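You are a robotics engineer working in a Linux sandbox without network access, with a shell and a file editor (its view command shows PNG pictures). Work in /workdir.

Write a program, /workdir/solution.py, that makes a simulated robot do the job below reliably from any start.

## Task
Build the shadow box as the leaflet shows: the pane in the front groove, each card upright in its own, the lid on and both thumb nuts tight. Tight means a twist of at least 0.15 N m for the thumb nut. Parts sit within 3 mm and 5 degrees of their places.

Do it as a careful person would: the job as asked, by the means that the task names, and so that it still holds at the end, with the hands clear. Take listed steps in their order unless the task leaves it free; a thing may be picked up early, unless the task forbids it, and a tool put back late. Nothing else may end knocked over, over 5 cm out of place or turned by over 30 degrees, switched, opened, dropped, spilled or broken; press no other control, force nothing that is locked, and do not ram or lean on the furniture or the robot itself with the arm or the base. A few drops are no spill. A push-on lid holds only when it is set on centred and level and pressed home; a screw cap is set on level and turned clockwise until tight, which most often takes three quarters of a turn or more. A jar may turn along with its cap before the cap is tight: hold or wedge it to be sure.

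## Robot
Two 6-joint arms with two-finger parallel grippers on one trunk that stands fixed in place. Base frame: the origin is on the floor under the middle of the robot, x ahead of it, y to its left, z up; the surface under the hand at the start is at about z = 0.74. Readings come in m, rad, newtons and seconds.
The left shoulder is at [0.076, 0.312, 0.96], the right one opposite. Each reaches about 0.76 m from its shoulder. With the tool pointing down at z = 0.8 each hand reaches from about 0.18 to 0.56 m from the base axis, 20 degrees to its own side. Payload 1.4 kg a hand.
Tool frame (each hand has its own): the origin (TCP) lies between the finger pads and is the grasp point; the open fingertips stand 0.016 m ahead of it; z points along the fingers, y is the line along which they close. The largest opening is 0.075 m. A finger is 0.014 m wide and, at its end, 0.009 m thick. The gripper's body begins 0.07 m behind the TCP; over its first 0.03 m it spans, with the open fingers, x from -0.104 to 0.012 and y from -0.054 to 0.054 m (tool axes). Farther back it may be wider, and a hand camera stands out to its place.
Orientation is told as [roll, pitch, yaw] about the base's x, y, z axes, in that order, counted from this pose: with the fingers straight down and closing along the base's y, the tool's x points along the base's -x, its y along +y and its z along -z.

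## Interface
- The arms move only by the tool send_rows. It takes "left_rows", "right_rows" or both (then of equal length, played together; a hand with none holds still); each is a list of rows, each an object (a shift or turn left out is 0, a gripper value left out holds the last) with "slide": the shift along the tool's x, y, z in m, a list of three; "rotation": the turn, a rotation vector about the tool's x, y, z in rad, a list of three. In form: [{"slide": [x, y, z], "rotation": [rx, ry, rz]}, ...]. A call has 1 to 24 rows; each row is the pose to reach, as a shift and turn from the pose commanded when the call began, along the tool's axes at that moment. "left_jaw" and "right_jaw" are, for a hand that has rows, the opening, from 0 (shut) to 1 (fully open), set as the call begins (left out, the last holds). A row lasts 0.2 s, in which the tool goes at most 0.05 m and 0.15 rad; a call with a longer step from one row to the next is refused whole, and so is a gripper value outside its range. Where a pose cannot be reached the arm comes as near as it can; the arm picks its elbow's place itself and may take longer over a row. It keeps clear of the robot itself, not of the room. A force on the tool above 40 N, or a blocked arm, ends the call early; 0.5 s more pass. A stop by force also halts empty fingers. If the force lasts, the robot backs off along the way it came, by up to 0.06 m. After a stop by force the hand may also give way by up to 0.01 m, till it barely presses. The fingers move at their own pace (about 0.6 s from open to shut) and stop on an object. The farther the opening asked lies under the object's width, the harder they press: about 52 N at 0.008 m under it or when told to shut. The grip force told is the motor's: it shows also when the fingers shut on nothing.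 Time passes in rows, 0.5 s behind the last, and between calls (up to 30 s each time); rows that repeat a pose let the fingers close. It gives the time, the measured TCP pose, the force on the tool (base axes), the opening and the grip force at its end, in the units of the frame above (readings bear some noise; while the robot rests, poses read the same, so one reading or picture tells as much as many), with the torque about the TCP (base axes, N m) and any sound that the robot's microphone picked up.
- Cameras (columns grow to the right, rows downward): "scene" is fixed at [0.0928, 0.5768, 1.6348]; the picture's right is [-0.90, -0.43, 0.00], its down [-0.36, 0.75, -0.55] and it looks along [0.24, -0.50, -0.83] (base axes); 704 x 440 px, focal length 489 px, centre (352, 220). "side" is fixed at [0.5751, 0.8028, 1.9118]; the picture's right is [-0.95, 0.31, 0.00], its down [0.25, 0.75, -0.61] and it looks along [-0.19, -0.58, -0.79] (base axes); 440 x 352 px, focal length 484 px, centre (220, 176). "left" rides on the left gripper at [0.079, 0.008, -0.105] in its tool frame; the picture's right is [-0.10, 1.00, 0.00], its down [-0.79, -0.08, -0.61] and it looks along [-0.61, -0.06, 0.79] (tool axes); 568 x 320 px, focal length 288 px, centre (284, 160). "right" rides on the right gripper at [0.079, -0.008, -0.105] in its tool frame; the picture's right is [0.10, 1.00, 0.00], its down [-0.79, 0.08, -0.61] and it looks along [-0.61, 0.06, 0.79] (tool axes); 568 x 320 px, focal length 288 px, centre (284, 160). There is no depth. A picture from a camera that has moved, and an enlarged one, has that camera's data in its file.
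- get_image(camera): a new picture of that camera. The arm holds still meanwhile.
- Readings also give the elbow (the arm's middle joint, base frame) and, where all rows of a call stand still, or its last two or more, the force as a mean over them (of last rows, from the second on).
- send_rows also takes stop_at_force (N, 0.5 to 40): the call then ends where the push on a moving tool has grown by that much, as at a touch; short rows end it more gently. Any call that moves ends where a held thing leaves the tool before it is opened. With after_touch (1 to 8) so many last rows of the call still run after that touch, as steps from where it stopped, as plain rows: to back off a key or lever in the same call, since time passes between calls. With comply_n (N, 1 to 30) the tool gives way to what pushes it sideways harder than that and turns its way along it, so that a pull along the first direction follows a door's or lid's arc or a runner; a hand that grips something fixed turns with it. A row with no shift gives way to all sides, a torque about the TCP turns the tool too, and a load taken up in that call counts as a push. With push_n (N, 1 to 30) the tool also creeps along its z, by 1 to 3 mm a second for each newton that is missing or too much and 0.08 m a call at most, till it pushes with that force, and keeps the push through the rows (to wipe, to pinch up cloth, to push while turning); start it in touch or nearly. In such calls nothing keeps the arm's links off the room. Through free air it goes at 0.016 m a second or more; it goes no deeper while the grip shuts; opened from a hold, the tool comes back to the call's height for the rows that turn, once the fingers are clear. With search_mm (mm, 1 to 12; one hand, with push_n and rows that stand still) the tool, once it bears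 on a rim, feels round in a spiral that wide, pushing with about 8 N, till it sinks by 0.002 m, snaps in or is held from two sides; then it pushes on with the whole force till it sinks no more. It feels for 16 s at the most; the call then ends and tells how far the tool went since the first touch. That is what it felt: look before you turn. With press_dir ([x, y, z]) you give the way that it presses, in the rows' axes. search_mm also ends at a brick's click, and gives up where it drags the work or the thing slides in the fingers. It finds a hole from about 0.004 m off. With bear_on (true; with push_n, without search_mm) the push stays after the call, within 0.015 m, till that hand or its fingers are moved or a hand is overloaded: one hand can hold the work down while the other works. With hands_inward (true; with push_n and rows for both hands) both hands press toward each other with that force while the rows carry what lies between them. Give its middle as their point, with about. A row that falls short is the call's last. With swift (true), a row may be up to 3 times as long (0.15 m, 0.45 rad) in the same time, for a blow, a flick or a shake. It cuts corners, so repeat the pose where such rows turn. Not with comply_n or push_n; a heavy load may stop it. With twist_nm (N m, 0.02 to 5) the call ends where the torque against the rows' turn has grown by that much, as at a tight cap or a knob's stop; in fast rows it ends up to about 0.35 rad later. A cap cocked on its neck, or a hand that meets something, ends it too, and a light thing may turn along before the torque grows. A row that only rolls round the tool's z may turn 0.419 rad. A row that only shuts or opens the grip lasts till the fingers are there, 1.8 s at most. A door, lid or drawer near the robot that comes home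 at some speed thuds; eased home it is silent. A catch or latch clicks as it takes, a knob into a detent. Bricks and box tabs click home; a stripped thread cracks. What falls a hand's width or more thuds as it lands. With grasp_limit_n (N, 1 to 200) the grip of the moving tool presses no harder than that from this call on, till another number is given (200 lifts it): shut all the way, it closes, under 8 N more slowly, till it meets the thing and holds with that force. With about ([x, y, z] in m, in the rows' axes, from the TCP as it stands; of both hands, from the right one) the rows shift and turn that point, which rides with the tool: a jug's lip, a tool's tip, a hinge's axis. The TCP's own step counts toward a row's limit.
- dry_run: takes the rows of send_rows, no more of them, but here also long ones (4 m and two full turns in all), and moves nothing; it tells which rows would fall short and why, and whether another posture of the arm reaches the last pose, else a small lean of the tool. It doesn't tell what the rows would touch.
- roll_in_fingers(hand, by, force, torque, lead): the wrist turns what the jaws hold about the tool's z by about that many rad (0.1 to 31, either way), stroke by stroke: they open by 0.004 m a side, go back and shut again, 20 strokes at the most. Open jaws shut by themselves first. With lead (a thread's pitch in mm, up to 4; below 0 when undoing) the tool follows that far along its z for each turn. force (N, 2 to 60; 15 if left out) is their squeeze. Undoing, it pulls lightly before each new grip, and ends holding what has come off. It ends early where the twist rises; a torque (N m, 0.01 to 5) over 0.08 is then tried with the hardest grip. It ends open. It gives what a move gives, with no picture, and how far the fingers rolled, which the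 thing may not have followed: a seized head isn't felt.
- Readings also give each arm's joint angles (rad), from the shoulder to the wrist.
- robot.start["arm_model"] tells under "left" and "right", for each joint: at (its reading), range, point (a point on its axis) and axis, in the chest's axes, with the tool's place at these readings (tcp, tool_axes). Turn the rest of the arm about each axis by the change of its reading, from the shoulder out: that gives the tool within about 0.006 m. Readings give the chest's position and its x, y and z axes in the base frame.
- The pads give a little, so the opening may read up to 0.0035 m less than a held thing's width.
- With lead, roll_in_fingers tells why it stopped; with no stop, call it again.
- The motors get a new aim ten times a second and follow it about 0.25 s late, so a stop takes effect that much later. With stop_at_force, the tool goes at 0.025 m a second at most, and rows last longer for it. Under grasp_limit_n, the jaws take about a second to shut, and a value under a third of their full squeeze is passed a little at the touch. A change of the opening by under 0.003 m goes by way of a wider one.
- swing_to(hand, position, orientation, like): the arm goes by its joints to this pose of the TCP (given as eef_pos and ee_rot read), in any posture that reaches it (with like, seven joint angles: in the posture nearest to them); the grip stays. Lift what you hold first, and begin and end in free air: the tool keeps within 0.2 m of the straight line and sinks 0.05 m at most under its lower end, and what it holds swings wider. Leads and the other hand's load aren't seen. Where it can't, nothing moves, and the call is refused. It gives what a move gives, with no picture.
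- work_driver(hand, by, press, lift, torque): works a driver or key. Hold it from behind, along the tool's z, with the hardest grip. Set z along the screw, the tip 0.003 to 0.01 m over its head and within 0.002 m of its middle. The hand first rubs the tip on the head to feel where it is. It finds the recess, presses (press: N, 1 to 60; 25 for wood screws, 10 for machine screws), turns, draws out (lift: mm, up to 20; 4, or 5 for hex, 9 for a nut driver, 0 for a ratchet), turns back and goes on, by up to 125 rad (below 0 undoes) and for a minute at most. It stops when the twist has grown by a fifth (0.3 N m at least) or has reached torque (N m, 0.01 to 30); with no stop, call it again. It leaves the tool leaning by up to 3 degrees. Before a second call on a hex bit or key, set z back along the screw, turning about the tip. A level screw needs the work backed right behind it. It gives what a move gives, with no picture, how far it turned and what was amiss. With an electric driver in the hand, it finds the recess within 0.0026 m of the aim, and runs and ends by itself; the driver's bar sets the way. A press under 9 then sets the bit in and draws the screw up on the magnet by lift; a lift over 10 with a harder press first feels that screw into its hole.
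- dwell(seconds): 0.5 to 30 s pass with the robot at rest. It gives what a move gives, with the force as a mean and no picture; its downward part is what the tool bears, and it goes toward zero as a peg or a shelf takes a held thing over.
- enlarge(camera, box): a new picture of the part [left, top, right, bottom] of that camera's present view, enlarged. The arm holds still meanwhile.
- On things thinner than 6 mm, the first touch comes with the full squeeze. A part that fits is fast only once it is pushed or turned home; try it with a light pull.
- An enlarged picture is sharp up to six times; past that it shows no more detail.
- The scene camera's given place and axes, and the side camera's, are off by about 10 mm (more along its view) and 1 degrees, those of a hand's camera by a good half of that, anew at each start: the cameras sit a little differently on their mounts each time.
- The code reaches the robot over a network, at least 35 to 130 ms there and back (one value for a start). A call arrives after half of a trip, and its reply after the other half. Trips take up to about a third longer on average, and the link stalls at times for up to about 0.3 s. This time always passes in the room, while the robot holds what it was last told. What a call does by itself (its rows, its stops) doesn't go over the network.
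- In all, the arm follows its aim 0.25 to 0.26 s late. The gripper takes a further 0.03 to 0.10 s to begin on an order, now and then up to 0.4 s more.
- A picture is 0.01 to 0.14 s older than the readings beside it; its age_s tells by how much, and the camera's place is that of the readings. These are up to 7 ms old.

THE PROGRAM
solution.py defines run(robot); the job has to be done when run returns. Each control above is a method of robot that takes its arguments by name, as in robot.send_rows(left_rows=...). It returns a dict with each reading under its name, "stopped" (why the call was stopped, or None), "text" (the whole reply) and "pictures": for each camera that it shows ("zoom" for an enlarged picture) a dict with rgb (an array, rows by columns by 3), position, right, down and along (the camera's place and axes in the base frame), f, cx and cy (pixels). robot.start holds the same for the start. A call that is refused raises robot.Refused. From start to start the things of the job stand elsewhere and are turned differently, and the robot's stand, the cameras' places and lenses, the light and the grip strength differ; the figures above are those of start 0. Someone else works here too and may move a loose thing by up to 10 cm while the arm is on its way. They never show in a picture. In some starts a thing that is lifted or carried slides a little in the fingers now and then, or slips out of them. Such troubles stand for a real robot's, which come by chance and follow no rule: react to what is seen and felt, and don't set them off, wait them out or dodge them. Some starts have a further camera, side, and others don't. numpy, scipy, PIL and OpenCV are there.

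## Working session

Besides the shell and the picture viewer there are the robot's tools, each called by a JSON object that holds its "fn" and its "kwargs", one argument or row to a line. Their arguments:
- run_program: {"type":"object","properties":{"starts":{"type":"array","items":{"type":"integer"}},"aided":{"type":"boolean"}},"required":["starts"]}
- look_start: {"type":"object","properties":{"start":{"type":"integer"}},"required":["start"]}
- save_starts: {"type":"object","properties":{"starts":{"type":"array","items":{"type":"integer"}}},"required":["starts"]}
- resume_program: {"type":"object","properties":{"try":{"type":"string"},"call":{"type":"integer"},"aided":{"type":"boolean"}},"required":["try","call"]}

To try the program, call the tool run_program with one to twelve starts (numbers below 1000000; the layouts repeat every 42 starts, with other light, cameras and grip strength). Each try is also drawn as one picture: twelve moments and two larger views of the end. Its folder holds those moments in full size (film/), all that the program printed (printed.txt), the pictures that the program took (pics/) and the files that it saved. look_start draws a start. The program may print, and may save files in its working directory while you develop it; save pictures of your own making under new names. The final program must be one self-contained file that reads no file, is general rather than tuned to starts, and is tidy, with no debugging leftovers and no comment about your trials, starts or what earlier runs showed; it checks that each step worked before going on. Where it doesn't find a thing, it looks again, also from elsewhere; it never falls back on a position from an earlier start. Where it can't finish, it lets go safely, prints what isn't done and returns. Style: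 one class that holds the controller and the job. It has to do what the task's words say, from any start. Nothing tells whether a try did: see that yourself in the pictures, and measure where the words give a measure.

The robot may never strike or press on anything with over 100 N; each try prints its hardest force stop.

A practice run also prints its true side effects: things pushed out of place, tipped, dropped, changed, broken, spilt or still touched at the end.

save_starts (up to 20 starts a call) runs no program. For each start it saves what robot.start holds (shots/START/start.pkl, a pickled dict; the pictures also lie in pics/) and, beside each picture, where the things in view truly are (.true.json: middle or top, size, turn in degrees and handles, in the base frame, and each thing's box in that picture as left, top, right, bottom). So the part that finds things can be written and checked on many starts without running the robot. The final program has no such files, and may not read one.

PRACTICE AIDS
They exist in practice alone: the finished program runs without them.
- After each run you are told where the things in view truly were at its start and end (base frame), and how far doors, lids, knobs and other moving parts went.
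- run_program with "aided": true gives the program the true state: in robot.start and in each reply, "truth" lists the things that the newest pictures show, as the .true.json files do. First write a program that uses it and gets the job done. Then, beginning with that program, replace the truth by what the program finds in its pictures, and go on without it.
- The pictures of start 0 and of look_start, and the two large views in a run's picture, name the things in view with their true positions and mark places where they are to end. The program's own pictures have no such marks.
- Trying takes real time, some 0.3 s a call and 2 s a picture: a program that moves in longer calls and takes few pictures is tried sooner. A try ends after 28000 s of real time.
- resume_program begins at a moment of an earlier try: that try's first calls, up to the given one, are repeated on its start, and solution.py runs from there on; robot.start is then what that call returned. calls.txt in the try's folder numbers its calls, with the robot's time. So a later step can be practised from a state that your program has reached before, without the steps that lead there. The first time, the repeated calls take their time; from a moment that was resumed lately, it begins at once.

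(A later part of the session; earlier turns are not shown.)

```bash
cd /workdir && cat src/i_plan.py && cat src/g_motion.py
```

```text
    # ------------------------------------------------------------ planning

    def ease(self, hand, poses, moves, grips):
        """For each pose of a thing and each grip, the least room that the arm has and leaves in these moves."""
        tools = [(poses @ move)[..., None, :, :] @ grips for move in moves]
        wrist = tools[-1][..., :2, :] @ inverse(WRIST_TO_TCP)[:, 3]
        apart = np.linalg.norm(wrist - shoulder(OTHER[hand])[:2, 3], axis=-1)
        rooms = [self.reach(hand, tool)[1] for tool in tools]
        return np.min([*rooms, np.clip(2.5 * (apart - 0.27), 0.04, AMPLE)], axis=0)

    def pick_merits(self, hand, name):
        """How well each grip suits for taking the thing when its turn has come, the box aside."""
        kind, pose = KINDS[name], self.pose(name)
        tools, trunk = pose @ kind.grips, self.room[1:2]
        joints = joints_for(hand, tools)[0]
        balls, as_read = (arm_balls(hand, angles, kind.opening) for angles in (joints, joints - self.offsets[hand]))
        things = blocks_of(self.placed(['leaflet', *self.family('box'), *STEPS[:STEPS.index(name) + 1]]))
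        merits = np.min([self.ease(hand, pose, LIFT, kind.grips), 20 * clearance(balls, things),
                         10 * clearance(balls, self.fixtures()[2:]) - 0.04, 8 * clearance(as_read, trunk) + 0.05,
                         12 * clearance(as_read[:, -len(finger_balls(0)):], trunk) - 0.1], axis=0)
        eyes = (shift(z=HOVER) @ tools @ self.mount[hand])[:, :3, 3]
        return merits + 0.05 * in_sight(eyes, pose[None, :3, 3], blocks_of([(TRUNK, SAME)]))

    def merits(self, hand, name, boxes, picks):
        """For each pose of the box, seat and grip: how well the hand can bring the thing to that seat."""
        kind, usable = KINDS[name], np.flatnonzero(picks > min(0.02, picks.max() - 0.1))
        balls = arm_balls(hand, joints_for(hand, self.pose(name) @ kind.grips[usable])[0], kind.opening)
        balls = balls[:, (balls[..., 2] - balls[..., 3] < TABLE + STUD_TOP * MM + 0.02).any(0)]
        apart = np.array([clearance(balls, [(box, *BOX_BOUNDS)]) for box in boxes])
        taking = np.minimum(picks[usable], 20 * apart + 0.05)
        seats = boxes[:, None] @ kind.seats
        if name in NUTS:
            by_tilt = self.ease(hand, seats, kind.moves, kind.grips[:len(NUT_TILTS)])
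            placing = np.minimum(by_tilt, by_tilt[..., :1])[..., usable % len(NUT_TILTS)]
        else:
            placing = self.ease(hand, seats, kind.moves, kind.grips[usable])
        merits = np.full((len(boxes), len(kind.seats), len(picks)), -1.0, np.float32)
        merits[..., usable] = np.minimum(placing, taking[:, None]) - self.awkward[hand, name][usable]
        return merits

    def options(self, name):
        """For each hand, seat and grip: how well the thing can be brought to its place as things stand."""
        boxes = self.pose('box')[None]
        return np.array([self.merits(hand, name, boxes, self.pick_merits(hand, name))[0] for hand in SIDE])

    def prospects(self, name):
        """The options for the seats open to a thing, and those seats. A nut leaves the other a stud that suits."""
        table, seats = self.options(name), KINDS[name].seats
        if name not in NUTS:
            return table, seats
        ends = seats[:, 0, 3] > 0
        if name == NUTS[0]:
            second = self.options(NUTS[1])
            end = max((False, True), key=lambda e: min(table[:, ends == e].max(), second[:, ends != e].max() + 0.02))
        else:
            end = self.things[NUTS[0]].offset[0, 3] < 0
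        return table[:, ends == end], seats[ends == end]

    def choose(self, name):
        """The best hand and grip for a thing, and the seats open to it."""
        table, seats = self.prospects(name)
        if table.max() < -0.25:
            raise Stuck(f'the {name} or its place is out of reach')
        hand, _, grip = np.unravel_index(table.argmax(), table.shape)
        return list(SIDE)[hand], KINDS[name].grips[grip], seats

    def box_merits(self, boxes):
        """How well all that is still to be done can be done with the box at these poses."""
        tasks = {}
        for name in STEPS[len(self.done):]:
            picks = {hand: self.pick_merits(hand, name) for hand in SIDE}
            short = max(EASY + 0.05 - max(map(np.max, picks.values())), 0)
            best = np.max([self.merits(hand, name, boxes, picks[hand] + short).max(2) for hand in SIDE], axis=0)
            tasks[name] = best.reshape(len(boxes), 2, -1).max(2)
        nuts = [tasks.pop(name) for name in NUTS if name in tasks]
        merits = [task.max(1) for task in tasks.values()] + [np.minimum(nuts[0], nuts[-1][:, ::-1]).max(1)]
        return 0.8 * np.min(merits, axis=0) + 0.2 * np.mean(merits, axis=0)

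    def holder_merits(self, name, poses):
        """How well the farthest sheet can be lifted from the holder at these poses."""
        sheet = [sheet for sheet in HOLDERS[name] if self.things[sheet].on == name][-1]
        kind, places = KINDS[sheet], poses @ self.things[sheet].offset
        return np.max([self.ease(hand, places, LIFT, kind.grips) - kind.awkward for hand in SIDE], axis=(0, 2)) + 0.05

    def part_merits(self, name, poses):
        """How well the lid or a nut can be brought to its place from these poses on the table."""
        start, merits = self.pose(name), []
        for pose in poses:
            self.put(name, pose)
            merits.append(self.prospects(name)[0].max())
        self.put(name, start)
        return np.array(merits)

    def plan_shove(self, name, targets, merits_of):
        """The hand, grip and target with which moving a thing on the table gains most; None if it gains nothing."""
        kind, start, blocks = KINDS[name], level(self.pose(name)), self.obstacles(self.family(name))[1:]
        points = np.vstack([apply(offset, shape.points) for shape, offset in self.parts(name)])
        outline = np.c_[points, np.zeros(len(points))][spread_out(points * [1, 1, 0.2], 150)]
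        margin = min(12 * MM, clearance(moved_balls(start, outline), blocks) - 2 * MM)
        there = moved_balls(targets, outline)
        targets = targets[(clearance(there, blocks) > margin) & (there[..., 0].min(1) > self.table_edge - 0.01)]
        turns = abs(wrap(yaw_of(targets) - yaw_of(start)))
        effort = np.linalg.norm(targets[:, :3, 3] - start[:3, 3], axis=1) + 0.06 * turns
        gains = (merits_of(targets) - merits_of(start[None]) - 0.15 * effort) * (effort > 0.015)
        for index in np.argsort(-gains)[:(gains > 0.01).sum()]:
            way = along(start, targets[index], np.linspace(0, 1, 12))
            if clearance(moved_balls(way, outline), blocks).min() < margin:
                continue
            options = []
            for hand in self.free_hands():
                merits = np.minimum(self.ease(hand, way, LIFT[:1], kind.grips).min(0),
                                    self.ease(hand, start, LIFT, kind.grips)) - self.awkward[hand, name]
                for grip in np.argsort(-merits)[:min((merits > 0.03).sum(), 6)]:
                    joints = joints_for(hand, way @ kind.grips[grip])[0]
                    smooth = abs(np.diff(joints, axis=0)).max() < 0.5
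                    if smooth and clearance(arm_balls(hand, joints, kind.opening), blocks).min() > 0.01:
                        options.append((merits[grip], hand, grip))
            if options:
                _, hand, grip = max(options)
                return hand, kind.grips[grip], targets[index]
        return None

    def plan_box(self, name):
        if not self.done and self.box_merits(self.pose(name)[None])[0] < EASY:
            places = grid(np.arange(0.26, 0.47, 0.02), np.arange(-0.18, 0.11, 0.02), np.arange(0, 360, 15) * DEG)
            return self.plan_shove(name, standing(*places.T), self.box_merits)
        return None

    def plan_part(self, name):
        if name not in SHEETS and self.part_merits(name, [self.pose(name)])[0] < 0.02:
            targets = self.poses_near(level(self.pose(name)), 0.16, 0.04, (0,) if name in NUTS else (-0.7, 0, 0.7))
            return self.plan_shove(name, targets, lambda poses: self.part_merits(name, poses))
        return None

    def plan_holder(self, name):
        if self.family(name)[1:] and self.holder_merits(name, self.pose(name)[None])[0] < (0.03 if self.done else EASY):
            targets = self.poses_near(self.homes[name], 0.044, 5.5 * MM, np.linspace(-25, 25, 11) * DEG)
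            targets = targets[np.linalg.norm(targets[:, :3, 3] - self.homes[name][:3, 3], axis=1) < 44.5 * MM]
            return self.plan_shove(name, targets, lambda poses: self.holder_merits(name, poses))
        return None


# ---------------------------------------------------------------- the controller and the job

EASY, AMPLE = 0.12, 0.25
HOVER = 0.055
LIFT = shift(z=np.array([0, 0.032]))
UPRIGHT = np.array([30 * MM, 30 * MM, 3 * MM, 0.8 * DEG, 0.8 * DEG, 10 * DEG])
BETWEEN_HANDS = np.array([3 * MM] * 3 + [1 * DEG] * 3)
IN_FINGERS = np.array([6 * MM, 0.4 * MM, 6 * MM, 0.7 * DEG, 6 * DEG, 0.7 * DEG])
ON_SEAT = np.array([1.5 * MM, 1.5 * MM, 8 * MM, 1.5 * DEG, 3 * DEG, 1 * DEG])
IN_HOLDER = np.array([8 * MM, 1.5 * MM, 1.5 * MM, 2 * DEG, 1 * DEG, 1.5 * DEG])
ANY_WAY = np.array([20 * MM] * 3 + [5 * DEG] * 3)
# Where a hand looks over the table from: ahead, to its own side (m), its lean backward and its turn inward (degrees).
OVERVIEWS = ((0.2, 0.2, 7, 0), (0.36, 0.2, -3, 0), (0.28, 0.3, 0, 70), (0.3, 0.12, 0, -60), (0.2, 0.1, 3, 0))


class Stuck(Exception):
    """A step that cannot be done as things stand."""


class Slipped(Stuck):
    """A thing has left the fingers."""

    def __init__(self, hand, name):
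        super().__init__(f'the {name} slipped out of the {hand} hand')
        self.hand, self.name = hand, name


class ShadowBoxBuilder:
    def __init__(self, robot):
        self.robot = robot
        self.now = robot.start
        self.offsets = {hand: np.zeros(6) for hand in SIDE}
        self.aim = {hand: self.joints(hand) for hand in SIDE}
        self.sag = {hand: np.zeros(6) for hand in SIDE}
        self.gains = {name: white_balance(picture) for name, picture in robot.start['pictures'].items()}
        self.mount = {hand: inverse(self.tool(hand)) @ camera_pose(robot.start['pictures'][hand]) for hand in SIDE}
        self.awkward = {(hand, name): kind.awkward.copy() for hand in SIDE for name, kind in KINDS.items()}
        self.things, self.homes, self.taken, self.done, self.vantages = {}, {}, {}, [], []
        self.table_edge = self.watched = self.mismatch = None
        self.room = [slab((-1, 2), (-2, 2), (0, TABLE)), slab((-0.2, 0.16), (-0.43, 0.43), (0, 0.865)),
                     slab((-0.2, 0.0), (-0.06, 0.06), (0, 2))]
        self.unseen = [slab((0, 2), (-2, 2), (0, 0.89)), slab((0.61, 2), (-2, 2), (0, 1.03)),
                       slab((-1, 2), (-2, -0.44), (0, 2))]

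    # ------------------------------------------------------------ where things are

    def put(self, name, pose, on=None, shape=None):
        """Notes a thing's pose, and the thing or hand that it rides on."""
        shape = shape or (self.things[name].shape if name in self.things else SHAPES[name])
        self.things[name] = SimpleNamespace(shape=shape, on=on, offset=step_pose(step_between(self.pose(on), pose)))

    def pose(self, name):
        if name is None:
            return SAME
        if name in SIDE:
            return self.tool(name)
        return self.pose(self.things[name].on) @ self.things[name].offset

    def family(self, name):
        """A thing and all that rides on it."""
        riders = [rider for other, thing in self.things.items() if thing.on == name for rider in self.family(other)]
        return riders if name in SIDE else [name] + riders

    def free_hands(self):
        return [hand for hand in SIDE if not self.family(hand)]

    def parts(self, name):
        back = inverse(self.pose(name))
        return [(self.things[part].shape, back @ self.pose(part)) for part in self.family(name)]

    def placed(self, without=()):
        return [(thing.shape, self.pose(name)) for name, thing in self.things.items() if name not in without]

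    def fixtures(self):
        """Blocks round the table, the trunk, the wall and the leaflet."""
        blocks = self.room + self.unseen
        if 'leaflet' in self.things:
            board = self.pose('leaflet') @ turn(x=-20 * DEG)
            blocks.append((board, np.array([-0.26, -0.01, 0]), np.array([0.26, 0.2, 0.29])))
        return blocks

    def obstacles(self, without=()):
        """Blocks round the fixtures (the table comes first) and the things, but for those named."""
        return self.fixtures() + blocks_of(self.placed([*without, 'leaflet']))

    # ------------------------------------------------------------ moving

    def joints(self, hand):
        return np.delete(self.now[hand + '_joint angles'], 2) + self.offsets[hand]

    def tool(self, hand):
        return link_poses(hand, self.joints(hand))[2]

    def opening(self, hand):
        return max(self.now[hand + '_grip_width'], 0.0)

    def arm(self, hand):
        return arm_parts(hand, self.joints(hand), self.opening(hand))

    def reach(self, hand, tools):
        """Joint angles for tool poses, and the room that the motors have left there."""
        joints, room = joints_for(hand, tools)
        motors = joints - self.offsets[hand]
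        return joints, np.minimum(room + 0.05, np.minimum(motors - JOINT_LOW, JOINT_HIGH - motors).min(-1))

    def space(self, hand, opening=None, without=(), also=()):
        """A function that tells the clearance of this arm and its load at given joint angles."""
        blocks = self.obstacles([*without, *self.family(hand)]) + list(also)
        blocks += padded(blocks_of(self.arm(OTHER[hand])))
        opening, load = self.opening(hand) if opening is None else opening, self.parts(hand)
        return lambda joints: clearance(arm_balls(hand, joints, opening, load), blocks)

    def play(self, hand, path, opening=None, **options):
        """Commands the arm along motor angles, one row for each. False if it was stopped."""
        motors = within_range(path)
        if opening is not None:
            options[hand + '_jaw'] = float(np.clip(opening / WIDEST, 0, 1))
        for first in range(0, len(motors), 24):
            origin = link_poses(hand, self.aim[hand])[2]
            steps = [step_between(origin, pose) for pose in link_poses(hand, motors[first:first + 24])[2]]
            options[hand + '_rows'] = [{'slide': s[:3].tolist(), 'rotation': s[3:].tolist()} for s in steps]
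            try:
                self.now = self.robot.send_rows(**options)
            except self.robot.Refused:
                return False
            self.aim[hand] = motors[first:first + 24][-1]
            stopped = self.now['stopped'] or 'out of reach' in self.now['text']
            if stopped or 'push_n' in options:
                self.relax(hand)
            if self.family(hand) and ('left the tool' in self.now['text'] or self.opening(hand) < 0.7 * MM):
                name = self.family(hand)[0]
                self.put(name, self.pose(name))
                raise Slipped(hand, name)
            if stopped:
                return False
        lag = self.aim[hand] + self.offsets[hand] - self.joints(hand)
        self.sag[hand] += 0.35 * np.clip(lag - self.sag[hand], -0.04, 0.04)
        return True

    def relax(self, hand):
        """Makes the pose at which the arm has come to rest the commanded one; a stop does so by itself."""
        self.aim[hand] = self.joints(hand) - self.offsets[hand]
        if not self.now['stopped']:
            with suppress(self.robot.Refused):
                self.robot.swing_to(hand=hand, position=self.now[hand + '_eef_pos'],
                                    orientation=self.now[hand + '_ee_rot'], like=self.now[hand + '_joint angles'])

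    def paced(self, hand, path, step):
        """Motor angles that take the soft arm along a dense path in joint space, in rows no longer than the step."""
        path = path - self.offsets[hand] + self.sag[hand]
        path = within_range(path + np.linspace(1, 0, len(path))[:, None] ** 2 * (self.aim[hand] - path[0]))
        tools = link_poses(hand, path)[2]
        moves = inverse(tools[:-1]) @ tools[1:]
        lengths = np.maximum(np.linalg.norm(moves[:, :3, 3], axis=1) / step,
                             Rotation.from_matrix(moves[:, :3, :3]).magnitude() / min(0.125, 5 * step))
        way = np.r_[0, np.cumsum(lengths + 1e-9)]
        marks = np.linspace(0, way[-1], 1 + int(np.ceil(way[-1])))[1:]
        return np.array([np.interp(marks, way, column) for column in path.T]).T

    def slide(self, hand, goal, step=0.015, **options):
        """Moves the tool straight to the goal."""
        path = joints_for(hand, along(self.tool(hand), goal, np.linspace(0, 1, 30)))[0]
        return self.play(hand, self.paced(hand, path, step), **options)

    def settle(self, hand, goal, within=1.5 * MM, **options):
        """Corrects the aim till the soft arm rests at the goal. False if it is stopped, or stays well off."""
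        for _ in range(4):
            distance, angle = gap(self.tool(hand), goal)
            if distance < within and angle < 7 * within:
                break
            if not self.slide(hand, goal, **options):
                return False
        return gap(self.tool(hand), goal)[0] < 2.5 * within

    def route(self, hand, joints, opening=None, wanted=0.03):
        """A dense way through joint space to these angles, and whether it is free."""
        free = self.space(hand, max(opening or 0, self.opening(hand)))

        def space(angles):
            return np.minimum(free(angles), 0.3 * self.reach(hand, link_poses(hand, angles)[2])[1])

        corners = find_route(self.joints(hand), joints, space, wanted)
        path = np.vstack([joint_line(a, b, 0.004) for a, b in zip(corners, corners[1:])])
        room = space(path)
        return path, room.min() > min(room[0], room[-1], 0.012) - 0.003

    def travel(self, hand, goal, opening=None, step=0.035):
        """Takes the arm through free space to the tool pose. If it is stopped, it backs off and goes a wider way."""
        joints, room = self.reach(hand, goal)
        for wanted in (0.03, 0.055, 0.08) if room > -0.05 else ():
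            path = self.route(hand, joints, opening, wanted)[0]
            if self.play(hand, self.paced(hand, path, step), opening) or gap(self.tool(hand), goal)[0] < 0.02:
                return True
            back = path[joint_way(path, self.joints(hand)).argmin()::-1][:15]
            if len(back) < 4 or not self.play(hand, self.paced(hand, back, 0.015)):
                self.rise(hand, 0.03)
        return False

    def raised(self, hand, tool, height):
        """The tool pose lifted as far toward that height as the arm reaches, if need be on a slant."""
        inward = shoulder(hand)[:2, 3] - tool[:2, 3]
        slant, up = grid((0, 0.08, 0.16, -0.2, -0.4), np.linspace(0, height, 25)).T
        goals = shift(*np.outer(inward / np.linalg.norm(inward), slant * up), up) @ tool
        room = np.minimum.accumulate(self.reach(hand, goals)[1].reshape(-1, 25), axis=1).ravel()
        return goals[np.argmax(np.where(room >= min(0.08, room[0]), up - np.maximum(0.1 * slant, -0.02 * slant), -1))]

    def rise(self, hand, height, **options):
        return self.slide(hand, self.raised(hand, self.tool(hand), height), **options)

    def feel_down(self, hand):
        """Bears down on a rim and feels round for a way in. True if what is held has sunk since it first touched."""
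        self.play(hand, [self.aim[hand]] * 6, push_n=8, search_mm=5, press_dir=(-self.tool(hand)[2, :3]).tolist())
        return self.now.get(f'the {hand} tool went since the first touch', (0, 0, 0))[2] < -1.5 * MM

    def set_jaws(self, hand, opening, **options):
        self.play(hand, [self.aim[hand]] * 3, opening, **options)

    def keep_out(self, hand, postures):
        """Blocks round the arm and its load at these joint angles."""
        parts = [part for joints in postures for part in arm_parts(hand, joints, 0.04)]
        parts += [(shape, tool @ at) for tool in link_poses(hand, postures)[2] for shape, at in self.parts(hand)]
        return padded([(pose, shape.low, shape.high) for shape, pose in parts])

    def park(self, hand, keep_out=()):
        """Draws the arm back to its own side, as clear of these blocks as can be."""
        postures = PARKS + self.offsets[hand]
        free = np.minimum(self.space(hand, WIDEST, also=keep_out)(postures), 0.05)
        room = np.minimum(self.reach(hand, link_poses(hand, postures)[2])[1], 0.1)
        best = np.argmax(free + 0.3 * room - 0.02 * joint_way(postures, self.joints(hand)))
        self.travel(hand, link_poses(hand, postures[best])[2], None if self.family(hand) else WIDEST)

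    def make_way(self, hand, tools):
        """Parks the other arm if it is near the way that this one has to take through these tool poses."""
        other, stops = OTHER[hand], np.vstack([self.joints(hand), joints_for(hand, np.array(tools))[0]])
        keep_out = self.keep_out(hand, np.vstack([joint_line(a, b, 0.07)[1:] for a, b in zip(stops, stops[1:])]))
        if clearance(arm_balls(other, self.joints(other), WIDEST), keep_out) < 0.025:
            self.park(other, keep_out)
```

```bash
cd /workdir && sed -n 1,330p src/j_job.py
```

```text
    # ------------------------------------------------------------ taking and placing

    def approach(self, hand, name, grip):
        tool = self.pose(name) @ grip
        self.make_way(hand, [self.raised(hand, tool, 0.13), tool])
        return self.travel(hand, self.raised(hand, tool, HOVER), KINDS[name].opening)

    def grasp(self, hand, name, grip):
        """Looks at the thing from just above and grips it. A grip that fails at the expected place is marked down."""
        stand, expected = self.things[name].on or name, self.pose(name)
        above = self.approach(hand, name, grip)
        if above and not self.locate(stand, [self.look(hand)]):
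            self.hunt(stand)
            above = close(expected, self.pose(name)) and self.approach(hand, name, grip)
        if not close(expected, self.pose(name)):
            return False
        if above and self.take(hand, name, grip):
            return True
        self.awkward[hand, name] += [0.1 * (gap(grip, other)[1] < 0.1) for other in KINDS[name].grips]
        return False

    def take(self, hand, name, grip):
        """Goes down round the thing and shuts the jaws. If they do not hold it then, the hand rises again."""
        goal = self.pose(name) @ grip
        if (self.settle(hand, shift(z=0.024) @ goal, 4 * MM, stop_at_force=20)
                and self.slide(hand, goal, stop_at_force=12) and self.settle(hand, goal, 2 * MM)):
            if self.pinch(hand, name):
                off = step_between(self.tool(hand), goal) * [1, 0, 1, 0, 1, 0]
                self.put(name, self.tool(hand) @ step_pose(off) @ inverse(grip), hand)
                self.taken[hand] = SimpleNamespace(pose=self.pose(name), offset=self.things[name].offset)
                return True
            self.set_jaws(hand, KINDS[name].opening)
        self.rise(hand, HOVER)
        return False

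    def pinch(self, hand, name):
        """Shuts the jaws. True if their opening then suits the thing."""
        self.set_jaws(hand, 0)
        least, most = KINDS[name].widths
        return least < self.opening(hand) < most

    def release(self, hand, name, pose, on=None):
        """Lets go of the thing, which then lies at this pose, and lifts the hand off."""
        self.put(name, pose, on)
        self.set_jaws(hand, 16 * MM if name in SHEETS else KINDS[name].opening)
        self.rise(hand, 0.06)

    def shove(self, name, plan):
        """Moves a thing over the table to where the plan wants it."""
        hand, grip, target = plan
        self.make_way(hand, [self.pose(name) @ grip, target @ grip])
        if not self.grasp(hand, name, grip):
            return
        lift = shift(z=26 * MM * (name not in HOLDERS))
        self.slide(hand, lift @ self.tool(hand), 0.006)
        self.slide(hand, lift @ target @ grip, 0.008)
        self.settle(hand, lift @ target @ grip, 3 * MM)
        self.slide(hand, inverse(lift) @ self.tool(hand), 0.006)
        self.release(hand, name, level(self.pose(name)))
        if not self.locate(name, [self.look(hand)]):
            self.hunt(name)

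    def arrange(self, part):
        """Brings the far sheets, the box and the part that is due within easy reach."""
        planners = {**dict.fromkeys(HOLDERS, self.plan_holder), 'box': self.plan_box, part: self.plan_part}
        for _ in range(4):
            plans = 0
            for name, planner in planners.items():
                plan = planner(name)
                if plan:
                    self.shove(name, plan)
                    plans += 1
            if not plans:
                return

    def best_seat(self, hand, name, seats):
        """The seat that the hand reaches best as it holds the thing; at a nut it has to stand upright too."""
        grips = [inverse(self.things[name].offset)]
        if name in NUTS:
            grips.append(turn(z=yaw_of(grips[0] @ DOWN)) @ ON_NUT)
        places = self.pose('box') @ seats
        rooms = [self.reach(hand, places @ move @ grip)[1] for move in KINDS[name].moves for grip in grips]
        return seats[np.min(rooms, axis=0).argmax()]

    def watch(self, hand, name, seat, anew=False):
        """Sends the other hand to where its camera shows the box and the thing (anew: not where it has looked from)."""
        other, tool = OTHER[hand], self.tool(hand)
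        self.watched = self.mismatch = None
        self.vantages = self.vantages if anew else []
        marks = [apply(self.pose(part), sparse(self.things[part].shape.points, 16)) for part in (name, 'box')]
        lowest = joints_for(hand, self.over(name, seat, 0) if self.family(hand) else tool)[0]
        options = self.viewpoints(other, np.mean(marks, axis=(0, 1)), self.keep_out(hand, lowest[None]), 0.025)
        eyes = (options.tools @ self.mount[other])[:, :3, 3]
        seen = (in_sight(eyes, marks[0], blocks_of(self.arm(hand))) * self.framed(other, options.tools, marks[0])
                + in_sight(eyes, marks[1], blocks_of(arm_parts(hand, lowest, 0.02)) + self.room[1:2])
                * self.framed(other, options.tools, marks[1]))
        plain = in_sight(marks[0].mean(0) + 0.6 * options.sight, marks[0], self.fixtures()[-1:])
        facing = np.minimum(abs(options.sight @ tool[:3, :2]), (0, 0.6) if name in SHEETS else (0.55, 0.35)).sum(1)
        way = joint_way(options.joints, self.joints(other))
        stale = sum(np.maximum(1 - np.linalg.norm(eyes - eye, axis=1) / 0.14, 0) for eye in self.vantages)
        merits = (1.5 * seen + facing + 0.75 * plain * (name in ('snow', 'pane')) - 2 * abs(options.distance - 0.33)
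                  - 0.3 * (way + options.odd) - 0.7 * stale)
        while np.isfinite(merits).any():
            best = merits.argmax()
            if self.route(other, options.joints[best], WIDEST)[1] and self.travel(other, options.tools[best], WIDEST):
                break
            merits[joint_way(options.joints, options.joints[best]) < 0.12] = -np.inf
        self.play(other, [self.aim[other]])
        self.vantages.append((self.tool(other) @ self.mount[other])[:3, 3])

    def watched_box(self, view):
        """The box as the watching hand sees it, or as it saw it before more of it got hidden; None if it does not."""
        found, before = self.refind('box', [view]), self.watched
        unmoved = before and found.share > 0.2 and gap(before.pose, found.pose)[0] < 8 * MM
        if unmoved and before.count > 1.4 * found.count:
            return before
        return found if trusted(found) else None

    def observe(self, hand, name):
        """Measures the box for this hand. Gives the views that show it, this hand's first, set to agree on it."""
        far, near = self.look(OTHER[hand], self.corners('box', name)), self.look(hand)
        self.watched = self.watched_box(far)
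        guess, sigma = self.watched.pose if self.watched else self.pose('box'), BETWEEN_HANDS
        if self.watched and self.mismatch is not None:
            guess, sigma = self.mismatch @ guess, BETWEEN_HANDS / 3
        near.box = self.find('box', [near], [guess], sigma)
        seen = trusted(near.box)
        if not seen:
            near.box = fit([], [], guess, sigma)
        self.put('box', near.box.pose)
        if not self.watched:
            return [near] if seen else []
        mismatch = near.box.pose @ inverse(self.watched.pose)
        if seen:
            self.mismatch = mismatch
        far.pose, far.box = mismatch @ far.pose, SimpleNamespace(pose=near.box.pose, firm=self.watched.firm)
        return [near, far]

    def gauge(self, hand, views):
        """The tool pose that the held thing seems to have in the views, however it has slid in the fingers."""
        tool, name = self.tool(hand), self.family(hand)[0]
        as_taken = tool @ self.taken[hand].offset @ inverse(self.things[name].offset)
        held = self.find(hand, views, [tool, as_taken][:1 + (gap(tool, as_taken)[0] > 3 * MM)], IN_FINGERS)
        if held.share < 0.4:
            x, z, angle = grid((-0.018, -0.006, 0.006, 0.018), (-0.005, 0.005, 0.015), np.arange(-24, 25, 8) * DEG).T
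            held = clearly_better(held, self.find(hand, views, tool @ shift(x, 0, z) @ turn(y=angle), IN_FINGERS, 6))
        if name in NUTS:
            starts = tool @ shift(*np.outer(self.mount[hand][:3, 3], (-0.04, 0, 0.04)))
            others = [fit(views, self.parts(hand), start, IN_FINGERS, (3, 3, 2), tool) for start in starts]
            held = best_of([held, *others])
        return held

    def align(self, hand, name):
        """Measures the box, and how the hand holds the thing. False if either is not seen."""
        views = self.observe(hand, name)
        held = views and self.gauge(hand, views)
        if not (held and trusted(held, self.things[name].shape.opaque)):
            return False
        box, tool = self.pose('box'), held.pose
        if len(views) == 2:
            near, far = views
            box, tool = reconcile((near.box, fit([near], self.parts(hand), tool, IN_FINGERS, (3, 2))),
                                  (far.box, fit([far], self.parts(hand), tool, BETWEEN_HANDS, (6, 4, 3, 2))))
        self.put('box', box)
        self.put(name, tool @ self.things[name].offset, hand)
        return True

    def misfit(self, name, seat):
        """How far the thing's lower corners are off its seat: sideways at most, and above it at least and at most."""
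        shape = self.things[name].shape
        corners = grid(*zip(shape.low[:2], shape.high[:2]), (0,)) * (name not in NUTS)
        off = apply(inverse(self.pose('box') @ seat) @ self.pose(name), corners) - corners
        return SimpleNamespace(aside=np.hypot(off[:, 0], off[:, 1]).max(), low=off[:, 2].min(), high=off[:, 2].max())

    def inspect(self, hand, name, seat, heights):
        """Measures how a thing that was let go sits in the box, given the heights (mm) at which it may be."""
        views = self.observe(hand, name)
        if views:
            guesses = self.pose('box') @ seat @ shift(z=np.array(heights) * MM)
            fits = [self.find(name, views, [guess], ON_SEAT) for guess in guesses]
            found = max(fits, key=lambda one: one.share + 0.06 * (one is fits[0]))
            if trusted(found):
                self.put(name, found.pose, 'box')
                return self.misfit(name, seat)
        return None

    def seated(self, hand, name, seat, heights):
        """Whether the thing is seen to sit on its seat; the other hand looks from elsewhere before it says no."""
        for anew in (False, True):
            if anew:
                self.watch(hand, name, seat, anew)
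            off = self.inspect(hand, name, seat, heights)
            self.put(name, self.pose('box') @ seat, 'box')
            if off and off.aside < 3 * MM and off.high < 2.5 * MM:
                return True
        return False

    def over(self, name, seat, height):
        """The tool pose that holds the thing so many mm above its seat."""
        return self.pose('box') @ seat @ shift(z=height * MM) @ inverse(self.things[name].offset)

    def fetch(self, name):
        """Picks the thing up. Gives the hand and the seats that are open to it."""
        for _ in range(6):
            self.arrange(name)
            hand, grip, seats = self.choose(name)
            if self.grasp(hand, name, grip):
                self.rise(hand, 0.13)
                return hand, seats
        raise Stuck(f'the {name} could not be picked up')

    def centre(self, hand, name, seat, height, leeway):
        """Brings the held thing to that height (mm) straight above its seat. False if that cannot be seen to be so."""
        for attempt in range(7):
            box = self.pose('box')
            if not self.align(hand, name) or not close(box, self.pose('box')):
                return False
            off = self.misfit(name, seat)
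            if off.aside < (leeway + 0.15 * attempt) * MM and off.high < (height + 4) * MM:
                return True
            self.slide(hand, self.over(name, seat, height), 0.006, stop_at_force=12)
            self.settle(hand, self.over(name, seat, height), MM)
        return False

    def lower(self, hand, name, seat, height):
        return self.slide(hand, self.over(name, seat, height), 0.005, stop_at_force=12)

    def set_down(self, name, lowering):
        """Fetches the thing and tries to lower it into place, backing off and looking anew after each miss."""
        hand, seats = self.fetch(name)
        clear = KINDS[name].moves[-1][2, 3]
        for attempt in range(6):
            seat = self.best_seat(hand, name, seats)
            hover = self.raised(hand, self.over(name, seat, clear / MM), 0.012)
            self.make_way(hand, [hover])
            if not self.travel(hand, hover, step=0.025):
                continue
            self.watch(hand, name, seat, attempt > 0)
            if lowering(hand, name, seat):
                return hand, seat
            self.rise(hand, max(clear - self.misfit(name, seat).low, 0.005), step=0.008)
            if not self.locate('box', [self.look(OTHER[hand])]):
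                self.hunt('box')
        raise Stuck(f'the {name} does not go into its place')

    # ------------------------------------------------------------ the steps of the leaflet

    def lower_sheet(self, hand, name, seat):
        if not self.centre(hand, name, seat, 105, 2.0):
            return False
        for height in (88, 55):
            if not (self.lower(hand, name, seat, height) and self.align(hand, name)):
                return False
            off = self.misfit(name, seat)
            if off.aside > 4.5 * MM or off.low > (height + 8) * MM:
                return False
        heights = np.arange(55, 5, -1)
        height = heights[self.above_box(self.over(name, seat, heights)) > 2 * MM].min(initial=55)
        with suppress(Slipped):
            self.lower(hand, name, seat, height)
        return not self.family(hand) or self.misfit(name, seat).low < (height + 10) * MM

    def above_box(self, tools):
        """How far the shut fingers are from the box and its studs at these tool poses."""
        blocks = blocks_of((SHAPES[part], self.pose('box')) for part in ('box', 'studs'))
        return clearance(moved_balls(tools, finger_balls(3 * MM, 4 * MM)), blocks)

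    def press_home(self, hand, name):
        """Presses on a sheet's top with the shut fingers. True if it is felt to be down in its groove."""
        kind, pose = KINDS[name], self.pose(name)
        tool = pose @ kind.grips[np.argmax(self.ease(hand, pose, LIFT, kind.grips) - 4 * kind.awkward)]
        self.make_way(hand, [tool])
        for _ in range(2):
            self.travel(hand, self.raised(hand, tool, HOVER), 0)
            self.slide(hand, shift(z=(SHEET_DEPTH - 3) * MM) @ tool, 0.005, stop_at_force=10)
            height = self.above_box(self.tool(hand))
            self.rise(hand, HOVER)
            if height < 1.5 * MM:
                return True
        return False

    def insert(self, name):
        """Slides a sheet down its groove."""
        hand, seat = self.set_down(name, self.lower_sheet)
        self.release(hand, name, self.pose('box') @ seat, 'box')
        if not (self.seated(hand, name, seat, (0, 6, 12, 18)) or self.press_home(hand, name)):
            raise Stuck(f'the {name} does not sit in its groove')
        self.put(name, self.pose(name), 'box', SEATED[name])

    def lower_lid(self, hand, name, seat):
        if not self.centre(hand, name, seat, 21, 1.2):
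            return False
        self.lower(hand, name, seat, 0)
        held = self.gauge(hand, [self.look(hand)])
        if trusted(held):
            self.put(name, held.pose @ self.things[name].offset, hand)
        return trusted(held) and self.misfit(name, seat).high < 11 * MM

    def put_lid_on(self, name):
        hand, seat = self.set_down(name, self.lower_lid)
        self.lower(hand, name, seat, -1)
        self.release(hand, name, self.pose('box') @ seat, 'box')
        if not self.seated(hand, name, seat, (0, 6)):
            raise Stuck('the lid does not lie on the box')

    def touch_stud(self, hand, name, aim):
        """Lowers the nut at this aim till it bears, and measures it there. False if it is not seen."""
        if not self.centre(hand, name, aim, 13, 1.2):
            return False
        self.lower(hand, name, aim, THREAD_START - 3)
        return self.align(hand, name)

    def held_by_thread(self, hand, name, seat):
        """Lifts the nut a little. If it is then seen to have stayed on the stud, the hand comes down again."""
        resting, height = self.tool(hand), self.misfit(name, seat).low
        self.rise(hand, 0.012, step=0.005)
        if not self.align(hand, name) or self.misfit(name, seat).low > height + 3 * MM:
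            return False
        self.slide(hand, resting, 0.005)
        return self.align(hand, name)

    def lower_nut(self, hand, name, seat):
        """Sets the nut on the stud. If it lands on the tip, the hand feels for the way on, then tries to each side."""
        def heights():
            """How high the nut is seen to be, and how high the arm feels itself to be."""
            return np.array([self.misfit(name, seat).low, self.tool(hand)[2, 3]])

        def at_thread(aside, above):
            return self.misfit(name, seat).aside < aside * MM and abs(heights()[0] - THREAD_START * MM) < above * MM
```

```bash
cd /workdir && sed -n 331,700p src/j_job.py
```

```text
        if not self.touch_stud(hand, name, seat):
            return False
        on_tip = heights()
        if at_thread(2, 1.3) or self.feel_down(hand) and self.align(hand, name) and at_thread(3, 4.3):
            return True
        for aim in seat @ NUT_AIMS:
            if self.held_by_thread(hand, name, seat):
                return True
            if not self.touch_stud(hand, name, aim):
                break
            if at_thread(3.8, 4.3) and (on_tip - heights()).min() > 1.8 * MM:
                return True
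        return False

    def plan_stroke(self, hand, seat):
        """The seat, turned to the middle of the hand's range of angles on the nut, and half that range."""
        angles = self.angle_on(hand, seat) + np.arange(-60, 61) * 0.05
        joints, room = self.reach(hand, self.round_stud(seat, angles))
        merits = np.minimum(room / 0.1, self.space(hand, NUT_JAWS, self.family('box'))(joints) / 0.02)
        best = 50 + merits[50:71].argmax()
        blocked = np.flatnonzero(merits < min(1, merits[best] - 0.2))
        low, high = blocked[blocked < best].max(initial=0) + 1, blocked[blocked > best].min(initial=120) - 1
        return seat @ turn(z=angles[(low + high) // 2]), min(high - low, 50) * 0.025

    def round_stud(self, seat, angles):
        return self.pose('box') @ seat @ turn(z=angles) @ ON_NUT

    def angle_on(self, hand, seat):
        return yaw_of(inverse(self.pose('box') @ seat) @ self.tool(hand) @ DOWN)

    def roll(self, hand, seat, end, **options):
        """Turns the hand about the stud to that angle. Gives the angle turned, and whether it was stopped."""
        start = self.angle_on(hand, seat)
        path = joints_for(hand, self.round_stud(seat, np.linspace(start, end, 60)))[0]
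        stopped = not self.play(hand, self.paced(hand, path, 0.025), **options)
        return start - self.angle_on(hand, seat), stopped

    def regrip(self, hand, name, seat, angle):
        """Lets go of the nut on its stud, turns the hand back to that angle and grips the nut again."""
        for _ in range(3):
            self.set_jaws(hand, NUT_JAWS)
            self.roll(hand, seat, angle)
            self.locate('box', [self.look(hand)])
            self.settle(hand, self.round_stud(seat, angle), 2 * MM)
            if self.pinch(hand, name):
                return
        raise Slipped(hand, name)

    def tighten(self, hand, seat, start):
        """Turns the gripped nut slowly, bearing down so that the box stays put. True if the twist is reached."""
        path = joints_for(hand, self.round_stud(seat, start - np.r_[np.zeros(6), np.arange(1, 19) * 0.03]))[0]
        self.play(hand, path - path[0] + self.aim[hand], push_n=15, twist_nm=0.42)
        return 'torque' in (self.now['stopped'] or '')

    def draw_back(self, seat, stud):
        """Aims the next stroke a little toward the stud's first place, if the box has been dragged from there."""
        drift = (stud - self.pose('box') @ seat)[:2, 3]
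        length = np.linalg.norm(drift)
        if length > 4 * MM:
            self.put('box', shift(*drift / length * min(length - 4 * MM, 3 * MM)) @ self.pose('box'))

    def screw_on(self, name):
        """Sets a nut on its stud and turns it down stroke by stroke till it is tight."""
        hand, seat = self.set_down(name, self.lower_nut)
        seat = seat @ turn(z=self.angle_on(hand, seat))
        sweep = joints_for(hand, self.round_stud(seat, np.linspace(-1.5, 1.5, 5)))[0]
        self.park(OTHER[hand], self.keep_out(hand, sweep))
        stud = self.pose('box') @ seat
        self.slide(hand, stud @ shift(z=-2 * MM) @ turn(z=-0.6) @ inverse(stud) @ self.tool(hand))
        total, stopped = 0.6, False
        while total < 9 * 2 * np.pi:
            height = max(THREAD_START * MM - total / (2 * np.pi) * PITCH, 0)
            self.put(name, self.pose('box') @ seat @ shift(z=height), 'box')
            seat, half = self.plan_stroke(hand, seat)
            self.regrip(hand, name, seat, half)
            if stopped and self.tighten(hand, seat, half):
                break
            self.draw_back(seat, stud)
            turned, stopped = self.roll(hand, seat, -half, twist_nm=0.2)
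            total += max(turned, 0.5)
        else:
            raise Stuck(f'the {name} does not get tight')
        self.release(hand, name, self.pose('box') @ seat, 'box')
        self.watch(hand, name, seat)
        if not self.seated(hand, name, seat, (0, 5)):
            raise Stuck(f'the {name} is stuck above the lid')

    def swing_upright(self, name, leaning, depth):
        """Guides the top of a leaning sheet, between the open fingers, over its slot, into which it then drops."""
        hand, grip, _ = self.choose(name)
        slot = self.pose(name)
        lean = step_between(slot, leaning)[3] * np.linspace(1, 0, 20)
        foot = shift(*(leaning - slot)[:3, 3]) @ slot
        tops = apply(foot @ turn(x=lean), [[0, 0, SHEET_HIGH * MM]])[:, 0]
        tips = apply(slot @ grip, finger_balls(0)[:, :3])[:, 2].min()
        tools = shift(*(tops - [*slot[:2, 3], tips + depth]).T) @ slot @ grip
        self.make_way(hand, tools[:1])
        if (self.travel(hand, self.raised(hand, tools[0], 0.035), 14 * MM)
                and self.settle(hand, tools[0], stop_at_force=12)
                and self.play(hand, self.paced(hand, joints_for(hand, tools)[0], 0.005), stop_at_force=12)):
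            self.settle(hand, tools[-1])
            self.set_jaws(hand, 6 * MM)
        self.release(hand, name, slot, self.things[name].on)

    def recover_sheet(self, name):
        """Finds a sheet that has fallen back on its holder, and stands it up in its slot if it leans."""
        holder = next(holder for holder, sheets in HOLDERS.items() if name in sheets)
        slot = IN_SLOTS[HOLDERS[holder].index(name)]
        for depth in (10, 12, 14, 16):
            self.put(name, self.pose(holder) @ slot)
            views = self.look_closely(name)
            if not (views and self.locate(holder, views)):
                break
            self.put(name, self.pose(holder) @ slot, holder)
            shifts = self.pose(name) @ shift(np.arange(-24, 25, 8) * MM)
            fits = [self.find(name, views, shifts @ rest, IN_HOLDER) for rest in SHEET_RESTS]
            found = best_of(fits)
            if not trusted(found, SHAPES[name].opaque):
                break
            if found is fits[0]:
                return self.put(name, found.pose, holder)
            self.swing_upright(name, found.pose, depth * MM)
        raise Stuck(f'the {name} has fallen')

    def recover(self, hand, name):
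        """Finds a thing that has slipped out of the hand: a sheet on its holder, anything else on the table."""
        self.release(hand, name, level(self.pose(name)))
        if name in SHEETS:
            self.recover_sheet(name)
        else:
            self.hunt(name)

    def carry_out(self, name):
        """Does one step of the leaflet, anew if something slips out of a hand."""
        step = self.insert if name in SHEETS else self.screw_on if name in NUTS else self.put_lid_on
        for _ in range(4):
            try:
                return step(name)
            except Slipped as slip:
                self.recover(slip.hand, slip.name)
        raise Stuck(f'the {name} keeps slipping')

    def put_back(self, hand):
        """Sets down what the hand holds where it was taken from."""
        name = self.family(hand)[0]
        place = self.taken[hand].pose @ inverse(self.things[name].offset)
        hover = self.raised(hand, place, 0.035)
        self.rise(hand, 0.1)
        self.make_way(hand, [hover])
        if self.travel(hand, hover):
            self.settle(hand, hover)
            if not self.slide(hand, place, 0.005, stop_at_force=8):
                self.feel_down(hand)
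        else:
            self.slide(hand, shift(z=place[2, 3] - self.tool(hand)[2, 3]) @ self.tool(hand), 0.005, stop_at_force=8)
        self.release(hand, name, self.pose(name))

    def build(self):
        """Does the job as far as it can be done, whatever the trouble, and leaves both hands empty and clear."""
        try:
            self.survey()
            for name in STEPS:
                self.carry_out(name)
                self.done.append(name)
        except Exception as trouble:
            print(f'Stopped: {trouble}. Not done: {", ".join(STEPS[len(self.done):])}.')
        for hand in sorted(SIDE, key=lambda one: bool(self.family(one))):
            with suppress(Stuck):
                if self.family(hand):
                    self.put_back(hand)
            self.park(hand)
```

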